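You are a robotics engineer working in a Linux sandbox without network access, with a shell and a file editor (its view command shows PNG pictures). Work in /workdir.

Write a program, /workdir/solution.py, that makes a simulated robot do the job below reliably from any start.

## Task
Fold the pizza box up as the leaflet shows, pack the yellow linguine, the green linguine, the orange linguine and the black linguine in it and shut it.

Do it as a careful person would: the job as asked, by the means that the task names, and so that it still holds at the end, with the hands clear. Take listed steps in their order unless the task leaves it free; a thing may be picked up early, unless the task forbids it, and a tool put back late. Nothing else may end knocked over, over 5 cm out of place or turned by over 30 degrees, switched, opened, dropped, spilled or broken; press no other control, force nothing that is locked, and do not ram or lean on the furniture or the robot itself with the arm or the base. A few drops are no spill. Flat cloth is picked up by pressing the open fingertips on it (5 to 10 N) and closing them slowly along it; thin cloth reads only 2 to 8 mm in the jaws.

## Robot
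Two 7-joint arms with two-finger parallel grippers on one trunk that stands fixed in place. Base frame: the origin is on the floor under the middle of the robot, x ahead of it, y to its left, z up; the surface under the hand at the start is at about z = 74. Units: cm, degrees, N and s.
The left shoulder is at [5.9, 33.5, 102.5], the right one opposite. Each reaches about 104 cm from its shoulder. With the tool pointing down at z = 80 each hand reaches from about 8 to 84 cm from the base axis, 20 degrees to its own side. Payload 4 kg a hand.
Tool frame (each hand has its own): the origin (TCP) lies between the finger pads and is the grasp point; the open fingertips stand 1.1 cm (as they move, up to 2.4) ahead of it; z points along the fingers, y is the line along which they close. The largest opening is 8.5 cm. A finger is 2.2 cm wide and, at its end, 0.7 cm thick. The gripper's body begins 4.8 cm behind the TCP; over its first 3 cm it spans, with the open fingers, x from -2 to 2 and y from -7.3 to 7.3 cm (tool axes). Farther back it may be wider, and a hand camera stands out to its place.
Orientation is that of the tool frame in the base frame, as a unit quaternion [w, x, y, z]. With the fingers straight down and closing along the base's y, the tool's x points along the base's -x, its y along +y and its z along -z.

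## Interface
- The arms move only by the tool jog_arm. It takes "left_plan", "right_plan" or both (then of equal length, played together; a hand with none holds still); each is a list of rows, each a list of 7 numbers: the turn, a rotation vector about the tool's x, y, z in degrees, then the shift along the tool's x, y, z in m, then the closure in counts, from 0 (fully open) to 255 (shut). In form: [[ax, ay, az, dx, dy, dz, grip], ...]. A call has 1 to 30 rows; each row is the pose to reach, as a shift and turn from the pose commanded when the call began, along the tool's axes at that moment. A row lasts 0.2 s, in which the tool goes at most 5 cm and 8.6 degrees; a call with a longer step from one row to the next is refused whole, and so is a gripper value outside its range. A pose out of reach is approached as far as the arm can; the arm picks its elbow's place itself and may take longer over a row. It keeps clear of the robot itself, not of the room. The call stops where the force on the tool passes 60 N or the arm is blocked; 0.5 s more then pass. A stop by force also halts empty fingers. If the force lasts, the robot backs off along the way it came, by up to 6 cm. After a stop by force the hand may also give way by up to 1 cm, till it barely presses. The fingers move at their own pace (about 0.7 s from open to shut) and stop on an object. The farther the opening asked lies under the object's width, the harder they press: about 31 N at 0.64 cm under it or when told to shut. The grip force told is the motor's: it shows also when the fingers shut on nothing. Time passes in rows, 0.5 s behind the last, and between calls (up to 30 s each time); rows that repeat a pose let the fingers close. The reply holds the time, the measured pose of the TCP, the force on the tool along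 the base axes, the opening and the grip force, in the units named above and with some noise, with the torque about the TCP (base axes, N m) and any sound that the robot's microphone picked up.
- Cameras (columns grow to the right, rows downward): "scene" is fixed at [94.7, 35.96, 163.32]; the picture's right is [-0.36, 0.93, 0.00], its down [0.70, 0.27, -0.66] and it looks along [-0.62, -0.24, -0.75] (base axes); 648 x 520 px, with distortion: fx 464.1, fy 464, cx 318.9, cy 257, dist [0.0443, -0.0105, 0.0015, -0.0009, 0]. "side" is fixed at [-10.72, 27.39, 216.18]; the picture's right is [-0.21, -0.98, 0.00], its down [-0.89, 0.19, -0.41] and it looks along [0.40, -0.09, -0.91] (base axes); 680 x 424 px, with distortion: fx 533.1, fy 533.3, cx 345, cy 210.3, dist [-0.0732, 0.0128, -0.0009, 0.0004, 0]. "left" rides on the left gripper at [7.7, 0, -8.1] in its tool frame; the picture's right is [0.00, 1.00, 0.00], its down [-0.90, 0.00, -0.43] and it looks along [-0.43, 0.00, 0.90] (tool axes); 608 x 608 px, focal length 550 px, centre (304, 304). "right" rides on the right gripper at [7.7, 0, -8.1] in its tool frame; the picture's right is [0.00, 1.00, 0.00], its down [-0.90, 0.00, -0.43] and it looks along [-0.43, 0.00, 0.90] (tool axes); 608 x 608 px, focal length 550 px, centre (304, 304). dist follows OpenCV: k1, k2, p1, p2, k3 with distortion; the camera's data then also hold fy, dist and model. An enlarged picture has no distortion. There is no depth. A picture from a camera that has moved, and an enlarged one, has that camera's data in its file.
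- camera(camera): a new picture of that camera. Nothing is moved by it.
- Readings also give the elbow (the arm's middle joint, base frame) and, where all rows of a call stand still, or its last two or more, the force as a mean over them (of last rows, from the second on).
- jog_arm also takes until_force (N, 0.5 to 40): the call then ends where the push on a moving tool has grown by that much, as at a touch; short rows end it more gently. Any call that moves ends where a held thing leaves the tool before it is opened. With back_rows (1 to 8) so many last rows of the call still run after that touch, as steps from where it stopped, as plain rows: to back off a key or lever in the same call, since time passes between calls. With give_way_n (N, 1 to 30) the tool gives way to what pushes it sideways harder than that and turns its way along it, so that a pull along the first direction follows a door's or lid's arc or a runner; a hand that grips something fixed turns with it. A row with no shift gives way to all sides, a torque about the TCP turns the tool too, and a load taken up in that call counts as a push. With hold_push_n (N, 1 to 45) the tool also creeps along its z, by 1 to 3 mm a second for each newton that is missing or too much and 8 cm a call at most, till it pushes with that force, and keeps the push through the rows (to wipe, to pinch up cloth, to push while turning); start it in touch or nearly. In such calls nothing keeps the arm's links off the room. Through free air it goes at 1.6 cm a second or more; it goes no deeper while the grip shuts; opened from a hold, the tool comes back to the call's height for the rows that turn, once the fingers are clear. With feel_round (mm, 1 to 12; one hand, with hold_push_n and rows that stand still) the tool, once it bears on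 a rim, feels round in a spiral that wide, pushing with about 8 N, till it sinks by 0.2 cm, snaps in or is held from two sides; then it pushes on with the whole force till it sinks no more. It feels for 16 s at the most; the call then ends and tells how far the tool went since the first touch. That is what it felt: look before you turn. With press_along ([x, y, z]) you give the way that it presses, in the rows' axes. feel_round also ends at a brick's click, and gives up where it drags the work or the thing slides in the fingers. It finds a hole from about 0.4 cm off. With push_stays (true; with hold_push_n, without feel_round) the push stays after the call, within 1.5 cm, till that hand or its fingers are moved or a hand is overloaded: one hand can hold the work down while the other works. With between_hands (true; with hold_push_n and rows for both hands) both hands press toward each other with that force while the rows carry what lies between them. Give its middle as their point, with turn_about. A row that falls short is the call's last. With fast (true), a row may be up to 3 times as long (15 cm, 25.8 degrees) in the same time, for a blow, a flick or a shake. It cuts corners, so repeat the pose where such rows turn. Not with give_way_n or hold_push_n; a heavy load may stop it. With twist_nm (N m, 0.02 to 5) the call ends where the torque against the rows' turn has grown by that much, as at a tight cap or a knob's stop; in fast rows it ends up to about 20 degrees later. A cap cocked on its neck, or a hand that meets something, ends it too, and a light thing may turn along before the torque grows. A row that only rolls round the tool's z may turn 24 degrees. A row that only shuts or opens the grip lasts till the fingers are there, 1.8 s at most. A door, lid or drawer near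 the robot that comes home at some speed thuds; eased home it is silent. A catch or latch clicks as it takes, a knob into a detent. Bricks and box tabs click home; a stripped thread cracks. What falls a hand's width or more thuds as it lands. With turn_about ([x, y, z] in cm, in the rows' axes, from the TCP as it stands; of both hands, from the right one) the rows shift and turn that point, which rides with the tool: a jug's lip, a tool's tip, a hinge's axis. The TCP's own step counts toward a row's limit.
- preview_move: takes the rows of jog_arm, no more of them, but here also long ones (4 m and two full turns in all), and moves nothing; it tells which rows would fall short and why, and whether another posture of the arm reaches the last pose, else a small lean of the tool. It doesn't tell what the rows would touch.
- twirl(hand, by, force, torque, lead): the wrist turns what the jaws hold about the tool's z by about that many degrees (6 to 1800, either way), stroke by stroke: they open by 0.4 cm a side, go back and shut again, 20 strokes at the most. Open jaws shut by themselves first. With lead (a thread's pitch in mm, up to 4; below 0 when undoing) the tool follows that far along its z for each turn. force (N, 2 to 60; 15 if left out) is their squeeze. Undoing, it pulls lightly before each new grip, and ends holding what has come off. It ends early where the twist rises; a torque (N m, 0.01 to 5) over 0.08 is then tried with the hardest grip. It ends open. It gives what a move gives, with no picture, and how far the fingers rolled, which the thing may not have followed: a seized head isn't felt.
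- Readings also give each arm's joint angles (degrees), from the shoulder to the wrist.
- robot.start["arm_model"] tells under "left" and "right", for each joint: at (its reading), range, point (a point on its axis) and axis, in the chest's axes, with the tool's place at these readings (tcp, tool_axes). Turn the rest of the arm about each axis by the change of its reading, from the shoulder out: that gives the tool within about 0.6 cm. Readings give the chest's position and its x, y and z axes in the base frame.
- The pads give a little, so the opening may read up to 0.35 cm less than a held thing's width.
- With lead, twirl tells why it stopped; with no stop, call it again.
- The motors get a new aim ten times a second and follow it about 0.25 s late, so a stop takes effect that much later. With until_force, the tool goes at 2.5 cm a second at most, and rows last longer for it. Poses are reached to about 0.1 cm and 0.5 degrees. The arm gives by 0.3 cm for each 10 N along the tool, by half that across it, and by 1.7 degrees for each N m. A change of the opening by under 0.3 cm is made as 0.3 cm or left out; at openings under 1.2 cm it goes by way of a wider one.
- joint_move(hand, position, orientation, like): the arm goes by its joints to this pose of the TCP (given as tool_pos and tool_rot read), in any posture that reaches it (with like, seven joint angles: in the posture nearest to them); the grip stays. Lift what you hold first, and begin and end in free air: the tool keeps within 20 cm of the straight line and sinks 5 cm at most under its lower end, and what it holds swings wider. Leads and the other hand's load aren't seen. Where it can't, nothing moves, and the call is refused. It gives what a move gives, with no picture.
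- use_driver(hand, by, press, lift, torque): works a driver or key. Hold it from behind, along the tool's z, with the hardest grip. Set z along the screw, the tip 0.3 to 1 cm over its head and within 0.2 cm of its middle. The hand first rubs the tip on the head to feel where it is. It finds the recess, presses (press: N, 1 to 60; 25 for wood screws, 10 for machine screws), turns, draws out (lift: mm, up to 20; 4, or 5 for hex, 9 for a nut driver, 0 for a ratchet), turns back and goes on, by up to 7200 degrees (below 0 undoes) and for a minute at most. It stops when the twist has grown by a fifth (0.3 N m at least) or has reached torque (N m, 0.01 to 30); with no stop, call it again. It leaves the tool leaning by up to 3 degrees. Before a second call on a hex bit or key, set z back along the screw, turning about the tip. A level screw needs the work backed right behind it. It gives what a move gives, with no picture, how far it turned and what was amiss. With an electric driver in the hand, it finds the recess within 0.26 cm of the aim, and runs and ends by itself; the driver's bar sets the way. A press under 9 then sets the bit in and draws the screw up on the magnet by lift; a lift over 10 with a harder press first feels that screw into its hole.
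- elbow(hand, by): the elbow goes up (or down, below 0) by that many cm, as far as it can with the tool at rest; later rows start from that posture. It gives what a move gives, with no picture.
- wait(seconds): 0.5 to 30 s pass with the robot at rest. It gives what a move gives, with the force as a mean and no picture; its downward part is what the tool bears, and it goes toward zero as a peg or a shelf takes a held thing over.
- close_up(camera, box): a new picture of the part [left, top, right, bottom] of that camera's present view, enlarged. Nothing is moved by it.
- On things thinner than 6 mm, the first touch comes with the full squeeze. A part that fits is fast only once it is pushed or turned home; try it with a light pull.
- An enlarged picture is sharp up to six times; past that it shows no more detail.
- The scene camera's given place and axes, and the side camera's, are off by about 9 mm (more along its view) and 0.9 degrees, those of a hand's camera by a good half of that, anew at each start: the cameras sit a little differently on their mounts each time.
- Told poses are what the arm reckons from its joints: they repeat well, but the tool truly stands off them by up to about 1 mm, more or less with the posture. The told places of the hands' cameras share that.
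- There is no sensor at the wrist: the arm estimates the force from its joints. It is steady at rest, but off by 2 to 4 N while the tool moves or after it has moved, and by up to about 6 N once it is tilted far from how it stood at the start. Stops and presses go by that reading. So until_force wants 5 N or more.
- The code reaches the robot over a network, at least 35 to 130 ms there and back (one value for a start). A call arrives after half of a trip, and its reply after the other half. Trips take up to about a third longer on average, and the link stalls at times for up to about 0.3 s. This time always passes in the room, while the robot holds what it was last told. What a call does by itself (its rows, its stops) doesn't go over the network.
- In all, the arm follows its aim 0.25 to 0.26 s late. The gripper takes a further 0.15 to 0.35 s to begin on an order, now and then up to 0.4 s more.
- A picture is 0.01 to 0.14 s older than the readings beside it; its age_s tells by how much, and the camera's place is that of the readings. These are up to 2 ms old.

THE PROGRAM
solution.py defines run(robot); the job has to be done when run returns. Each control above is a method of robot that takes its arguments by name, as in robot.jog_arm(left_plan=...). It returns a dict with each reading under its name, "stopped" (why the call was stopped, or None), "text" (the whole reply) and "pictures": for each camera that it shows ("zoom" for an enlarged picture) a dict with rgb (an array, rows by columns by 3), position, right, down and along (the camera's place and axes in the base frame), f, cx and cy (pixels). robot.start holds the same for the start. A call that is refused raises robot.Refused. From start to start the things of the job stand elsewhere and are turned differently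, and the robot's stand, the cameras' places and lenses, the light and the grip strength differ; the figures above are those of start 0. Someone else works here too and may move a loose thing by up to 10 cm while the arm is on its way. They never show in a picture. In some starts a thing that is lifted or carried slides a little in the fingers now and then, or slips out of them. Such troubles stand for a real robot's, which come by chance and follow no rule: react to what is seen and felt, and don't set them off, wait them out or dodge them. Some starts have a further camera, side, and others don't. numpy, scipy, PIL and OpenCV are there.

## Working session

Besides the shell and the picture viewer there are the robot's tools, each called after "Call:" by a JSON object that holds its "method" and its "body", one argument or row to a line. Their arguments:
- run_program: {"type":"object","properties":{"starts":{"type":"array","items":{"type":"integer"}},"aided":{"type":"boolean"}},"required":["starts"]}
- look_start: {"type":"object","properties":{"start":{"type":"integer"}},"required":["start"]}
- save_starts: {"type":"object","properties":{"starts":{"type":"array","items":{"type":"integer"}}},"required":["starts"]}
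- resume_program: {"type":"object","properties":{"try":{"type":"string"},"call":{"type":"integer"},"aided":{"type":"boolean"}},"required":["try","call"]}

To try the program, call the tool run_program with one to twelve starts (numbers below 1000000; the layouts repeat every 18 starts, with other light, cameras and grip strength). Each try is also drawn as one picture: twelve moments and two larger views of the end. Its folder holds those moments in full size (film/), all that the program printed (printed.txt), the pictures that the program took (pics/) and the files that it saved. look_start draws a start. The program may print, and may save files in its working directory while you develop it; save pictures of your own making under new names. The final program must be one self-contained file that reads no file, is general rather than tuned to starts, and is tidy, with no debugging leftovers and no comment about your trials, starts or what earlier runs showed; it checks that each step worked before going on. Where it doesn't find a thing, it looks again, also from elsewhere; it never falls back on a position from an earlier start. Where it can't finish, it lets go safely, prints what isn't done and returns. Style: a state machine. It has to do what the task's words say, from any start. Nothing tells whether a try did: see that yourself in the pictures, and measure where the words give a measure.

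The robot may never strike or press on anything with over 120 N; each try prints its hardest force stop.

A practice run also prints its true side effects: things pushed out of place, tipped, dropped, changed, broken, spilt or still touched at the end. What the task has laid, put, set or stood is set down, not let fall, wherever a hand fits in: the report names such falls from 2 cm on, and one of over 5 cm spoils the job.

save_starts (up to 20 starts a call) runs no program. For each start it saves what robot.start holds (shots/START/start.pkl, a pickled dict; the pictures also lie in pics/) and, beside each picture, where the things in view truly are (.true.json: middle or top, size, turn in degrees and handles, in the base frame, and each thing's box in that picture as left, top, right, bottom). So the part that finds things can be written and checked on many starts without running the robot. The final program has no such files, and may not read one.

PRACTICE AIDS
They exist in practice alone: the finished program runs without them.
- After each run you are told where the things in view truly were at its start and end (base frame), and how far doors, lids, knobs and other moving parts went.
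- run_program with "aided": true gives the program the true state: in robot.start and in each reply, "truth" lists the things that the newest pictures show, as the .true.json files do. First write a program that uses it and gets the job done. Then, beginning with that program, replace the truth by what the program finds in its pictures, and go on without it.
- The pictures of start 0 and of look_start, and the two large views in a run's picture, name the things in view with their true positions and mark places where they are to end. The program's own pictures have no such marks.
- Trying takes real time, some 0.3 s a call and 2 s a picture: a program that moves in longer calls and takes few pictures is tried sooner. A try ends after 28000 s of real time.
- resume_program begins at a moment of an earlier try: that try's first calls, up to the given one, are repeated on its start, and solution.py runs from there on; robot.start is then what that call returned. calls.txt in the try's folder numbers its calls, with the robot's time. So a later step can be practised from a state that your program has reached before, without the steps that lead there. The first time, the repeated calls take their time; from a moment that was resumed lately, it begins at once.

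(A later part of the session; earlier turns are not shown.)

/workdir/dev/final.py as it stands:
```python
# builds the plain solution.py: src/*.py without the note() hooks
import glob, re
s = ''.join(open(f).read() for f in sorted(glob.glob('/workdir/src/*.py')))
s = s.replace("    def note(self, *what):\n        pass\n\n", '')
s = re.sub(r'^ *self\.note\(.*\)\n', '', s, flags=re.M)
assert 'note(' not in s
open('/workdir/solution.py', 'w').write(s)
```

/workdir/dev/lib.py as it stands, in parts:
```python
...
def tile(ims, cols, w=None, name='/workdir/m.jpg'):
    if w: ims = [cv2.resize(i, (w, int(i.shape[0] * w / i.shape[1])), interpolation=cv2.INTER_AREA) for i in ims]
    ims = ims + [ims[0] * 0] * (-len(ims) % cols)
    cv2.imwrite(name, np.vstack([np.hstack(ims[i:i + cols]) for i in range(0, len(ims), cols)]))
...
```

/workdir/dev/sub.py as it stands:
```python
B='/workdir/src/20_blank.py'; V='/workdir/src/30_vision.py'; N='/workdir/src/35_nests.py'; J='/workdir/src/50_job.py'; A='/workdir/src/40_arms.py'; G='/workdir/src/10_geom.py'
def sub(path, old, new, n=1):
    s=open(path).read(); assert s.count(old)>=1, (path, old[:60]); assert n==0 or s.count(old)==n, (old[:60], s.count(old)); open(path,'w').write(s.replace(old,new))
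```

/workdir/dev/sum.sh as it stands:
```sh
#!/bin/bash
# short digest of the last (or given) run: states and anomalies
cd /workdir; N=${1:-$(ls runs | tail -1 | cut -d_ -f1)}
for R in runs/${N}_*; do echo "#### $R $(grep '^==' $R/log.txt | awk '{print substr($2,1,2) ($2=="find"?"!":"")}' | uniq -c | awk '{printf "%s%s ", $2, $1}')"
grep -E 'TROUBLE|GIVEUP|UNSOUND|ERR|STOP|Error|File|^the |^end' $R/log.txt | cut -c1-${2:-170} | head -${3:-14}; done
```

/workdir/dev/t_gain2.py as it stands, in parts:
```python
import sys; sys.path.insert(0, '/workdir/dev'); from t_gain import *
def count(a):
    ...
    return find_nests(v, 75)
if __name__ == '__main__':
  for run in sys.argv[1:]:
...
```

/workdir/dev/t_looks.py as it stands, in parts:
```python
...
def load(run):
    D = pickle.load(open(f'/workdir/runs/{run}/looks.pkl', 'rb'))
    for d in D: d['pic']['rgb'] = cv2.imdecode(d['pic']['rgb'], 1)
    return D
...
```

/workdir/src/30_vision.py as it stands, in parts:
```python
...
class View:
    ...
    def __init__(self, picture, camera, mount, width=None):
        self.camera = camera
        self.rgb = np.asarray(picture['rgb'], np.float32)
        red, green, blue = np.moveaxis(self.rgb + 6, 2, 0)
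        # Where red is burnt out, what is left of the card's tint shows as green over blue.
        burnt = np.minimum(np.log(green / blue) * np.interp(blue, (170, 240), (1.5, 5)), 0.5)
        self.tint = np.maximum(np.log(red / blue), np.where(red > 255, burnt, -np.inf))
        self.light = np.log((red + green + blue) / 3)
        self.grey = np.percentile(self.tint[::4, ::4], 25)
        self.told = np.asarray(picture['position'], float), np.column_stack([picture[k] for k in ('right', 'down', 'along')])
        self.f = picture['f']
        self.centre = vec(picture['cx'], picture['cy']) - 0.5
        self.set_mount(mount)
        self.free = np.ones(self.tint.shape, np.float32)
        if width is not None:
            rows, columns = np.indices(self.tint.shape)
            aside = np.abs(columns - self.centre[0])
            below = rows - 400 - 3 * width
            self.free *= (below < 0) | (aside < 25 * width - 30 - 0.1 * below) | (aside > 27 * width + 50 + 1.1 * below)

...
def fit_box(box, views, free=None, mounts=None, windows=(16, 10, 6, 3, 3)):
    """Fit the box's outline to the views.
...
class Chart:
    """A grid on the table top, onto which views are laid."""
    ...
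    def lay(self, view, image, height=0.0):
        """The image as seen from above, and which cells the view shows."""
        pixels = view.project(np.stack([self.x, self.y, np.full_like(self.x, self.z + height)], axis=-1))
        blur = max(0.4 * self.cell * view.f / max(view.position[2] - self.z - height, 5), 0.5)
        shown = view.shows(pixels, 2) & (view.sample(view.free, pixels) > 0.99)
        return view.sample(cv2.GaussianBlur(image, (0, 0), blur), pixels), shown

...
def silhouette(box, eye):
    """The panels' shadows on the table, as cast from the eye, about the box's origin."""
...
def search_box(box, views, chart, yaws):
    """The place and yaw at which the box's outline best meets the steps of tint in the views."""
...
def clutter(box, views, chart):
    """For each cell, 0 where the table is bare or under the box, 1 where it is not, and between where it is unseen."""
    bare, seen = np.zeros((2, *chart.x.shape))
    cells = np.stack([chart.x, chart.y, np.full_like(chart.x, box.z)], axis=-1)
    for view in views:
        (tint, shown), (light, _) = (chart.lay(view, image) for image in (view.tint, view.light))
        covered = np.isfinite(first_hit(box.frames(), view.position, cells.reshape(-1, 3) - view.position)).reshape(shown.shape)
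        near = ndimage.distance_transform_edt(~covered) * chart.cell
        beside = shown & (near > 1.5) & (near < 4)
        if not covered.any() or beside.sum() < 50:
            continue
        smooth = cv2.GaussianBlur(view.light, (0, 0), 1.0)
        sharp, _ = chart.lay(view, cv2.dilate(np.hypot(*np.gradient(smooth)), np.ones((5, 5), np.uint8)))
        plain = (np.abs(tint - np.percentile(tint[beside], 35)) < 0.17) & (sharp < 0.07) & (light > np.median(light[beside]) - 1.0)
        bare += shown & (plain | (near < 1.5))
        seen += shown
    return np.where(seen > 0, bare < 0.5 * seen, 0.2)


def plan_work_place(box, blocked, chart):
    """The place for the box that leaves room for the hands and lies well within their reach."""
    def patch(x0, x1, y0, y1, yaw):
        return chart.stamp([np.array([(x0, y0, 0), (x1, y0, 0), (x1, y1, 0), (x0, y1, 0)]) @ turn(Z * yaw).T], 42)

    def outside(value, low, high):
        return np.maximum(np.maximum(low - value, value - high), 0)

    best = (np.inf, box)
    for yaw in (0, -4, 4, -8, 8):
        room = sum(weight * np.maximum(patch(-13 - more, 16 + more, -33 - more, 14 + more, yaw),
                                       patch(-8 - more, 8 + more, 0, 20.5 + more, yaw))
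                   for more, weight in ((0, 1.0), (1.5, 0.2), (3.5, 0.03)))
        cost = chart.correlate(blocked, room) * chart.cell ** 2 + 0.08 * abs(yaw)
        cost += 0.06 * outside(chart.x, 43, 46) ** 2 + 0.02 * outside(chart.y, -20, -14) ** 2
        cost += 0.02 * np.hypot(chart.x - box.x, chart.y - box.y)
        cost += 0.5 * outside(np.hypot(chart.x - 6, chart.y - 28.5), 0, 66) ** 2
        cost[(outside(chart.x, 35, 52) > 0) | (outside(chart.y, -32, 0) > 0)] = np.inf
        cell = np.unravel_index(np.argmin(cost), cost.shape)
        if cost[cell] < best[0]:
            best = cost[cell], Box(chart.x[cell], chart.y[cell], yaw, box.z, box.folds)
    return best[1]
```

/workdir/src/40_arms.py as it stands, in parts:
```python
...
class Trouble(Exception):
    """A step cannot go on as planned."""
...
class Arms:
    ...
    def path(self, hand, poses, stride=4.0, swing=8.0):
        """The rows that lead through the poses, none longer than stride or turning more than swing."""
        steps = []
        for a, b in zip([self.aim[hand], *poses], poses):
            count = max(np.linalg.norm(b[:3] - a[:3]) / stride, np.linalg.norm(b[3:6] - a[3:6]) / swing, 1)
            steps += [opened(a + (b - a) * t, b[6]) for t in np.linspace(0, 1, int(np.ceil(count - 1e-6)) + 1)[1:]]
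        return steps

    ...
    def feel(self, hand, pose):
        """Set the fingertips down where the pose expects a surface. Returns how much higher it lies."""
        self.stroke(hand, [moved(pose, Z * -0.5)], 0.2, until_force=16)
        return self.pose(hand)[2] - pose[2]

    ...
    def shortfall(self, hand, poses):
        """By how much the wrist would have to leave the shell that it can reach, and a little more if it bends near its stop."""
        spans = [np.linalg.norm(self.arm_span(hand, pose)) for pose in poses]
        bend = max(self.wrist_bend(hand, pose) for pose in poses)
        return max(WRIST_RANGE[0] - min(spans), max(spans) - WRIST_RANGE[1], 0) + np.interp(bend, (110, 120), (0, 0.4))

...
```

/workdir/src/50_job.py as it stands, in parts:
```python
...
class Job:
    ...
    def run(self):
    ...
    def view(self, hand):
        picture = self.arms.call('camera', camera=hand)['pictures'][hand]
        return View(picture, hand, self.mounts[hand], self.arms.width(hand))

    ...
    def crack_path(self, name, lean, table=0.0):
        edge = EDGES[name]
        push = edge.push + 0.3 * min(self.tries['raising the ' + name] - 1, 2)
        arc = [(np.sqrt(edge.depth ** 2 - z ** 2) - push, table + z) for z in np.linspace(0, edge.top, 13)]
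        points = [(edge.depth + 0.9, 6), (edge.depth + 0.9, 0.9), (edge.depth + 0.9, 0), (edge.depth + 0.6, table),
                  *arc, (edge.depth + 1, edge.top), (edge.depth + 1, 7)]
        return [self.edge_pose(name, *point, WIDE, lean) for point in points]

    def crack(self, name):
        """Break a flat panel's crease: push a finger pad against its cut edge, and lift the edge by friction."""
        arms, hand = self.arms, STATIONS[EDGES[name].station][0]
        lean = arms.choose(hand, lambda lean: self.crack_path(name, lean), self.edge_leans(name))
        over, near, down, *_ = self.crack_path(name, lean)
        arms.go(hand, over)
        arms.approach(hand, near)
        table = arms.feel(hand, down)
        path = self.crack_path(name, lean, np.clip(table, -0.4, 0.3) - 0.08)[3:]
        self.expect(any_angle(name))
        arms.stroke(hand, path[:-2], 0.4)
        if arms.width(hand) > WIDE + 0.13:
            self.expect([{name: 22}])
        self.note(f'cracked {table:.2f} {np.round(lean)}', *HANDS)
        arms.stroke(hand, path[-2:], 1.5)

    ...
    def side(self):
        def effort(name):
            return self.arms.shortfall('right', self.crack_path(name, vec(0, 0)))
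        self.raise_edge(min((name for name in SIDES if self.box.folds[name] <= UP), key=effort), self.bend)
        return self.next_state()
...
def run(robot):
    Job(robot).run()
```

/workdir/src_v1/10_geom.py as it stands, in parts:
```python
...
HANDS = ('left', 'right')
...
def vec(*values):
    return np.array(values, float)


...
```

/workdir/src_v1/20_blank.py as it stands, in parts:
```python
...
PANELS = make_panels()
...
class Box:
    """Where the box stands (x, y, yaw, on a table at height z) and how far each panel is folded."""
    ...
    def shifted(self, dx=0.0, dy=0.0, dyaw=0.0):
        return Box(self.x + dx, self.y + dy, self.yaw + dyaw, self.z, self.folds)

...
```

```bash
cd /workdir; dev/sum.sh
```

```text
#### runs/076_start123 fi!1 ca1 si1 pl1 si1 ea4 in1 fr1 li1 pl1 li2 ba1 pa4 sh1 fi1 
  STOP stopped in row 8 (left hand): the arm was blocked (hand on something outside); the commanded pose is now the measured one
  STOP stopped in row 8 (left hand): the arm was blocked; the commanded pose is now the measured one
look tray v96 308/322 d0.022 mv0.2 [FBE=82 BW=93 L=91] ERR 0.16 -0.15 -0.3 FBE 82/90 NWg 81/88 #664 t=1007 FBE=90 NBE=90
the box is folded up, packed and shut
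end #668 t=1013 FS=89 NS=89 FFE=90 NFE=90 FBE=90 NBE=90 FW=89 WT=89 IW=90 BW=40 L=92 FWg=88 NWg=88 F=88
#### runs/076_start165 fi!1 ca1 si1 pl1 si1 ea4 in1 fr1 li3 ba1 pa2 re1 fi!1 pa3 sh1 fi1 
look front v45 220/245 d0.022 mv0.1 [IW=80] ERR 0.01 -0.08 -0.0 IW 80/91 #279 t=431 IW=91
  STOP stopped in row 17 (left hand): the held thing left the tool; the commanded pose is now the measured one
TROUBLE stopped in row 17 (left hand): the held thing left the tool; the commanded pose is now the measured one ['pack', 'set_nest_down', 'stroke', 'play']
look tray v103 352/462 d0.021 mv0.2 [FBE=81 NBE=81 BW=93 L=77] ERR 0.01 -0.20 -0.3 FBE 81/90 NBE 81/90 BW 93/40 L 77/92 F 78/86 #678 t=1072 FBE=90 NBE=90
the box is folded up, packed and shut
end #682 t=1082 FS=89 NS=89 FFE=90 NFE=90 FBE=90 NBE=90 FW=89 WT=87 IW=94 BW=40 L=92 FWg=88 NWg=88 F=86
#### runs/076_start69 fi!1 ca1 si1 pl1 si1 ea4 in1 fr1 li3 ba1 pa2 re1 fi!1 pa3 sh1 fi1 
  STOP stopped in row 18 (left hand): the held thing left the tool; the commanded pose is now the measured one
TROUBLE stopped in row 18 (left hand): the held thing left the tool; the commanded pose is now the measured one ['pack', 'set_nest_down', 'stroke', 'play']
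look tray v103 286/298 d0.023 mv0.9 [BW=92 L=91] ERR 0.15 -0.08 0.0 NWg 80/88 #686 t=1027 FBE=90 NBE=90 F=88
the box is folded up, packed and shut
end #690 t=1032 FS=89 NS=89 FFE=90 NFE=90 FBE=90 NBE=90 FW=89 WT=89 IW=90 BW=90 L=92 FWg=88 NWg=88 F=88
#### runs/076_start71 fi!1 ca1 si1 pl1 si1 ea4 in1 fr1 pl1 li4 ba1 pa4 sh1 fi1 
  STOP stopped in row 1 (left hand): the held thing left the tool; the commanded pose is now the measured one
look tray v98 317/336 d0.022 mv0.1 [FBE=82 NBE=82 BW=93 L=91] ERR -0.05 -0.12 0.1 FBE 82/90 NBE 82/90 #668 t=1028 FBE=90 NBE=90
the box is folded up, packed and shut
end #672 t=1034 FS=89 NS=89 FFE=90 NFE=90 FBE=90 NBE=90 FW=89 WT=86 IW=95 BW=38 L=92 FWg=88 NWg=88 F=86
#### runs/076_start72 fi!1 ca1 si1 pl1 si1 ea4 in1 fr1 li3 ba1 pa4 sh1 fi1 
look front v45 246/305 d0.020 mv0.1 [IW=80] ERR -0.14 0.09 0.5 IW 80/91 #284 t=426 IW=91
the box is folded up, packed and shut
end #668 t=1036 FS=89 NS=89 FFE=90 NFE=90 FBE=90 NBE=90 FW=89 WT=90 IW=89 BW=39 L=93 FWg=88 NWg=88 F=87
#### runs/076_start74 fi!1 ca1 si1 pl1 si1 ea4 in8 fi1 
GIVEUP raising the inner wall failed 7 times
the box is not folded up; the yellow linguine is not packed; the green linguine is not packed; the orange linguine is not packed; the black linguine is not packed; the bo
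end #352 t=533 FS=74 NS=75 FFE=82 NFE=82 FBE=82 NBE=77
```

```bash
cd /workdir; grep -E '^==|cracked|survey|cal|slid' runs/076_start74/log.txt | cut -c1-190 | sed -n '1,10p;16,30p'; cat dev/t_plan.py
```

```text
== find #0 [ 45. -16.   0.]
survey 458/629 0.019 #15 t=18 
== calibrate #15 [ 47.7 -26.6 -27.4]
cal [ 0.28  0.06  0.47 -0.28 -0.26 -0.23] 495/509 0.015 #31 t=38 
cal [ 0.16 -0.2   0.15 -0.06 -0.05  0.1 ] 456/634 0.016 #45 t=55 
== side #45 [ 47.5 -26.6 -27.3]
cracked -0.10 [0. 0.] #62 t=80 NS=41 |l [0.7,1.2,0.9] F[0,1,38] w8.76 f6 |r [-6.7,-4.0,3.2] F[-11,0,3] w6.65 f7
== place #98 [ 48.7 -27.2 -24.8]
slid #107 t=144 NS=90 |r [-8.7,0.0,2.0] F[1,0,2] w0.29 f33
== side #116 [ 43.4 -22.9  -7.7]
== inner_wall #252 [ 43.4 -23.2  -8.8]
cracked 0.45 [0. 0.] #257 t=375  |l [-0.1,11.2,3.9] F[2,-1,-1] w6.53 f0 |r [0.0,-2.9,0.7] F[-3,-1,39] w8.59 f2
== inner_wall #266 [ 43.5 -23.2  -8.7]
cracked 0.95 [0. 0.] #271 t=398  |l [-0.0,10.7,3.8] F[1,0,0] w6.53 f0 |r [-0.1,-2.9,0.7] F[-3,-1,39] w8.59 f2
== inner_wall #279 [ 43.5 -23.3  -8.7]
cracked 0.92 [0. 0.] #284 t=424  |l [-0.1,10.5,3.8] F[0,-1,-1] w6.53 f0 |r [-0.1,-2.9,0.7] F[-2,-1,39] w8.59 f3
== inner_wall #292 [ 43.4 -23.2  -8.7]
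cracked 0.91 [0. 0.] #297 t=447  |l [-0.1,10.4,3.8] F[0,-1,1] w6.53 f0 |r [-0.0,-2.9,0.7] F[-2,-1,39] w8.59 f3
== inner_wall #305 [ 43.5 -23.3  -8.6]
cracked 0.95 [0. 0.] #310 t=470  |l [-0.0,10.4,3.8] F[2,-1,-1] w6.53 f0 |r [-0.1,-2.9,0.7] F[-2,-1,38] w8.59 f3
== inner_wall #318 [ 43.5 -23.3  -8.6]
cracked 0.96 [0. 0.] #323 t=492  |l [0.0,10.5,3.8] F[0,1,0] w6.53 f0 |r [-0.1,-2.9,0.7] F[-2,-1,38] w8.59 f3
== inner_wall #331 [ 43.5 -23.2  -8.6]
cracked 0.88 [0. 0.] #336 t=514  |l [-0.1,10.5,3.8] F[1,-1,-1] w6.53 f0 |r [-0.1,-2.9,0.7] F[-3,-1,41] w8.64 f3
== inner_wall #344 [ 43.6 -23.2  -8.5]
exec(open('dev/lib.py').read())
ims=[]
for s in range(18,27):
    d = pickle.load(open(f'runs/043_start{s}/views.pkl', 'rb'))
    views = [View(p, p['hand'], np.zeros(6), p['w']) for p in d['pics'] if p['tag']=='survey']
    chart = Chart((10, 90), (-80, 50), 74); t=time.time()
    b = search_box(Box(45,-15,0,74), views, chart, np.arange(-180,180,3)); t1=time.time()-t
    b1, sup = fit_box(b, views, windows=(24,16,10,6))
    bl = clutter(b1, views, chart); g = plan_work_place(b1, bl, chart)
    print(s, np.round([b.x-d['c'][0], b.y-d['c'][1], b.yaw-d['psi']],1), np.round([b1.x-d['c'][0], b1.y-d['c'][1], b1.yaw-d['psi']],1), np.sum(list(sup.values()),0), (g.x,g.y,g.yaw), '%.1f %.1f'%(t1,time.time()-t))
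    acc=0;n=0
    for v in views:
        im,sh=chart.lay(v,v.rgb); acc=acc+im*sh[...,None]; n=n+sh
    im=(acc/np.maximum(n,1)[...,None])[...,::-1].astype(np.uint8); im[bl>0.5]=im[bl>0.5]*0.6+(0,0,100)
    im=cv2.resize(im,None,fx=2,fy=2)
    for poly in silhouette(g,vec(0,0,1e4)): cv2.polylines(im,[(((poly+g.origin)[:,:2]-chart.corner)[:,::-1]*4).astype(np.int32)],True,(0,255,0))
    ims.append(im[::-1,::-1].copy())
tile(ims,3)
```

View /workdir/runs/076_start74/film.png

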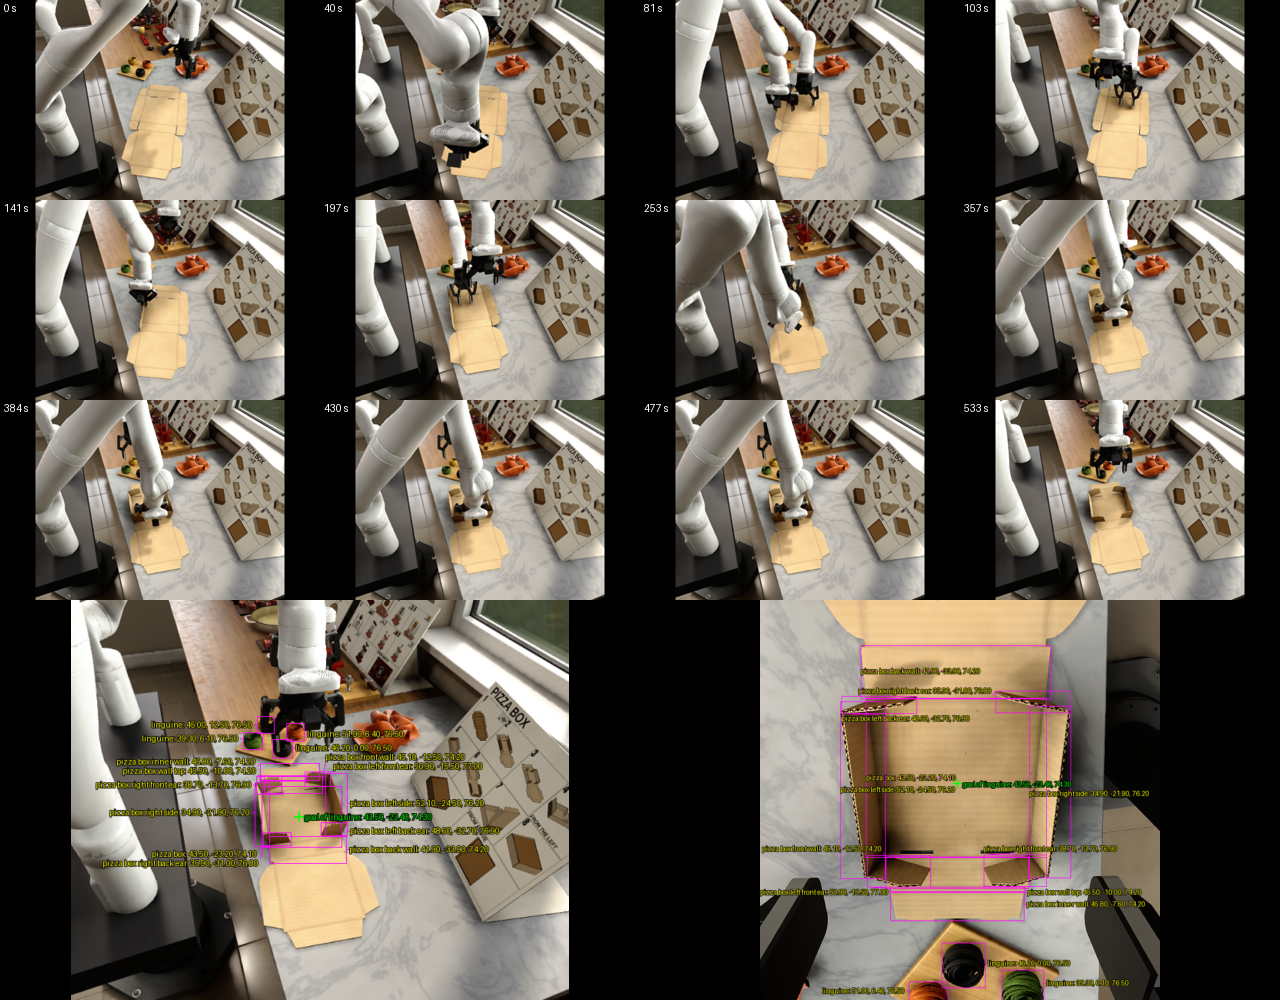

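```bash
cd /workdir; cat > dev/t_plan2.py <<'E'
import sys; sys.path.insert(0, '/workdir/dev'); from t_looks import *
def plan(run, gain=None):
    D = [d for d in load(run) if d['tag'] == 'find'][:4]
    if gain: D = [dict(d, pic=dict(d['pic'], rgb=np.clip(d['pic']['rgb'] * gain[d['hand']], 0, 255).astype(np.uint8))) for d in D]
    views = [mk(d) for d in D]; chart = Chart((10, 90), (-80, 50), 74); mounts = {h: np.zeros(6) for h in HANDS}
    b = fit_box(search_box(Box(45, -16, 0, 74), views, chart, np.arange(-45, 46, 3)), views, mounts=mounts, windows=(24, 16, 10, 6, 3)).box
    bl = clutter(b, views, chart); g = plan_work_place(b, bl, chart)
    acc = n = 0
    for v in views:
        im, sh = chart.lay(v, v.rgb); acc = acc + im * sh[..., None]; n = n + sh
    im = (acc / np.maximum(n, 1)[..., None])[..., ::-1].astype(np.uint8); im[bl > 0.5] = im[bl > 0.5] * 0.6 + (0, 0, 100)
    im = cv2.resize(im, None, fx=2, fy=2)
    for poly in silhouette(g, vec(0, 0, 1e4)): cv2.polylines(im, [(((poly + g.origin)[:, :2] - (10, -80))[:, ::-1] * 4).astype(np.int32)], True, (0, 255, 0))
    im = im[::-1, ::-1].copy(); cv2.putText(im, f"{run[-3:]} {g.x} {g.y} {g.yaw}", (5, 20), 0, 0.6, (0, 255, 255), 2)
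    return im, g
if __name__ == '__main__':
    tile([plan(r)[0] for r in sys.argv[1:]], 3)
E
python3 dev/t_plan2.py 076_start74 064_start56 076_start69 076_start165 076_start71 076_start72
```

```text
(no output)
```

View /workdir/m.jpg

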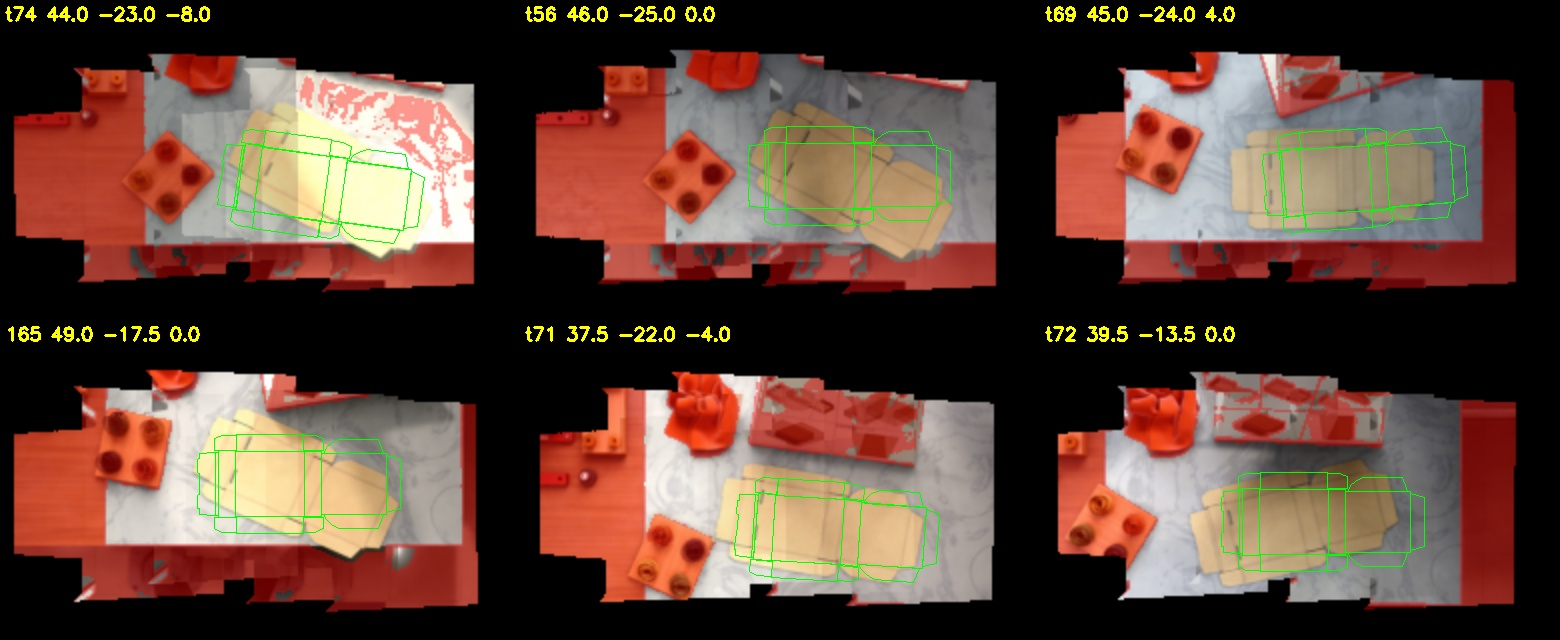

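```bash
cd /workdir; cat runs/05[89]_*/log.txt runs/064_*/log.txt runs/076_start{69,71,72,123,165}/log.txt | grep '^cracked' | awk '{print $2}' | sort -n | awk '{a[NR]=$1} END{print NR, a[1], a[int(NR/2)], a[NR-5], a[NR-2], a[NR-1], a[NR]}'
PYTHONPATH=dev python3 - <<'E'
from sub import *
sub(V, '''        self.tint = np.maximum(np.log(red / blue), np.where(red > 255, burnt, -np.inf))
''', '''        self.warmth = np.log(red / blue)
        self.tint = np.where(red > 255, np.maximum(self.warmth, burnt), self.warmth)
''')
sub(V, "for image in (view.tint, view.light))\n        covered", "for image in (view.warmth, view.light))\n        covered")
sub(V, '''                   for more, weight in ((0, 1.0), (1.5, 0.2), (3.5, 0.03)))
''', '''                   for more, weight in ((0, 1.0), (1.5, 0.2), (3.5, 0.03))) + 5 * patch(-5, 3, 15, 20.5, yaw)
''')
sub(J, '''        table = arms.feel(hand, down)
        path = self.crack_path''', '''        table = arms.feel(hand, down)
        if table > 0.42:
            self.work_place = self.box.shifted(*(-3.2 * self.box.axes @ PANELS[name].out)[:2])
            raise Trouble(f'something lies beside the {name}')
        path = self.crack_path''')
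sub(J, '''            return self.arms.shortfall('right', self.crack_path(name, vec(0, 0)))
''', '''            return self.tries['raising the ' + name] // 2, self.arms.shortfall('right', self.crack_path(name, vec(0, 0)))
''')
E
python3 dev/t_plan2.py 076_start74 064_start56 076_start69 076_start165 076_start71 076_start72 064_start55 064_start57 064_start59 064_start60 064_start61 064_start63
```

```text
167 -0.22 -0.12 -0.02 -0.00 0.00 0.01
```

View /workdir/m.jpg

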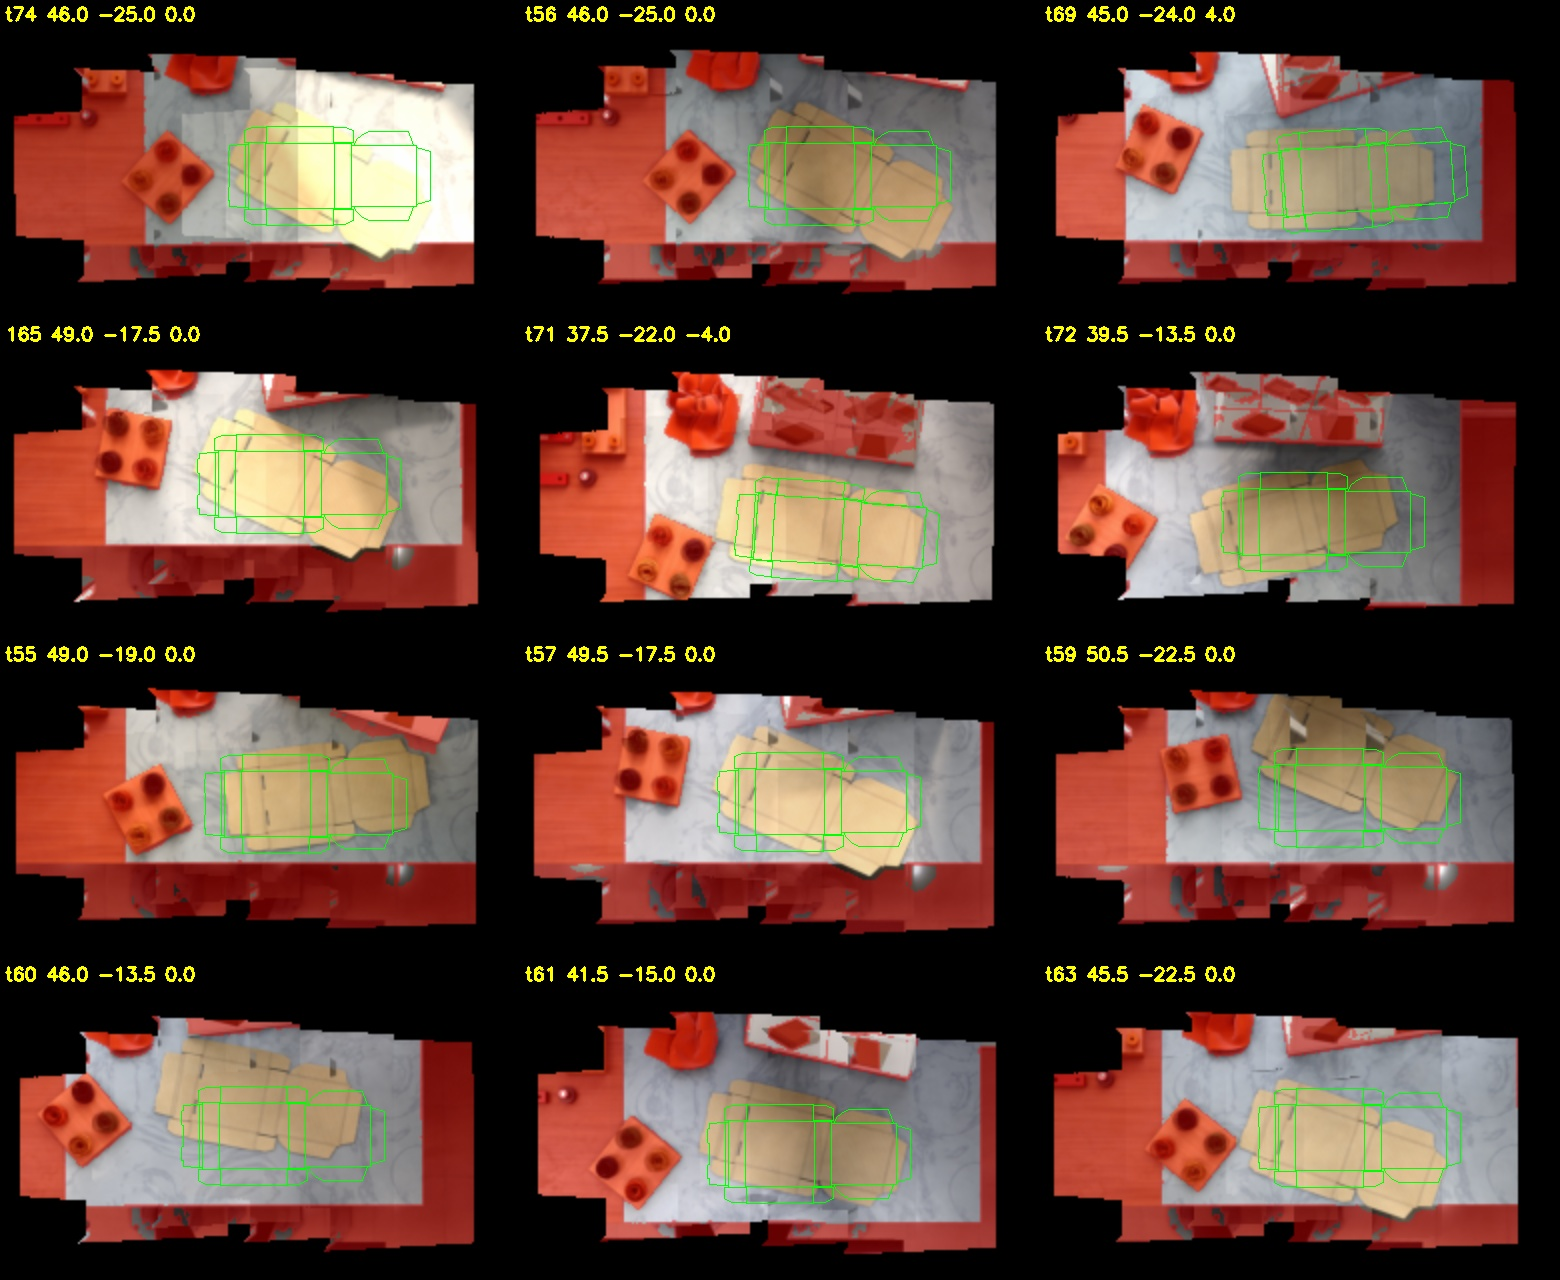

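```bash
cd /workdir; PYTHONPATH=dev python3 - <<'E'
from sub import *
sub(J, "if table > 0.42:", "if table > 0.36:")
sub(J, "(-3.2 * self.box.axes", "(-3.5 * self.box.axes")
E
python3 dev/final.py; python3 -m py_compile solution.py; cp solution.py dev/sol_v2.py; python3 -m pyflakes solution.py 2>&1 | head; awk 'length>150' solution.py | wc -l
```

```text
python3.13: No module named pyflakes
1
```

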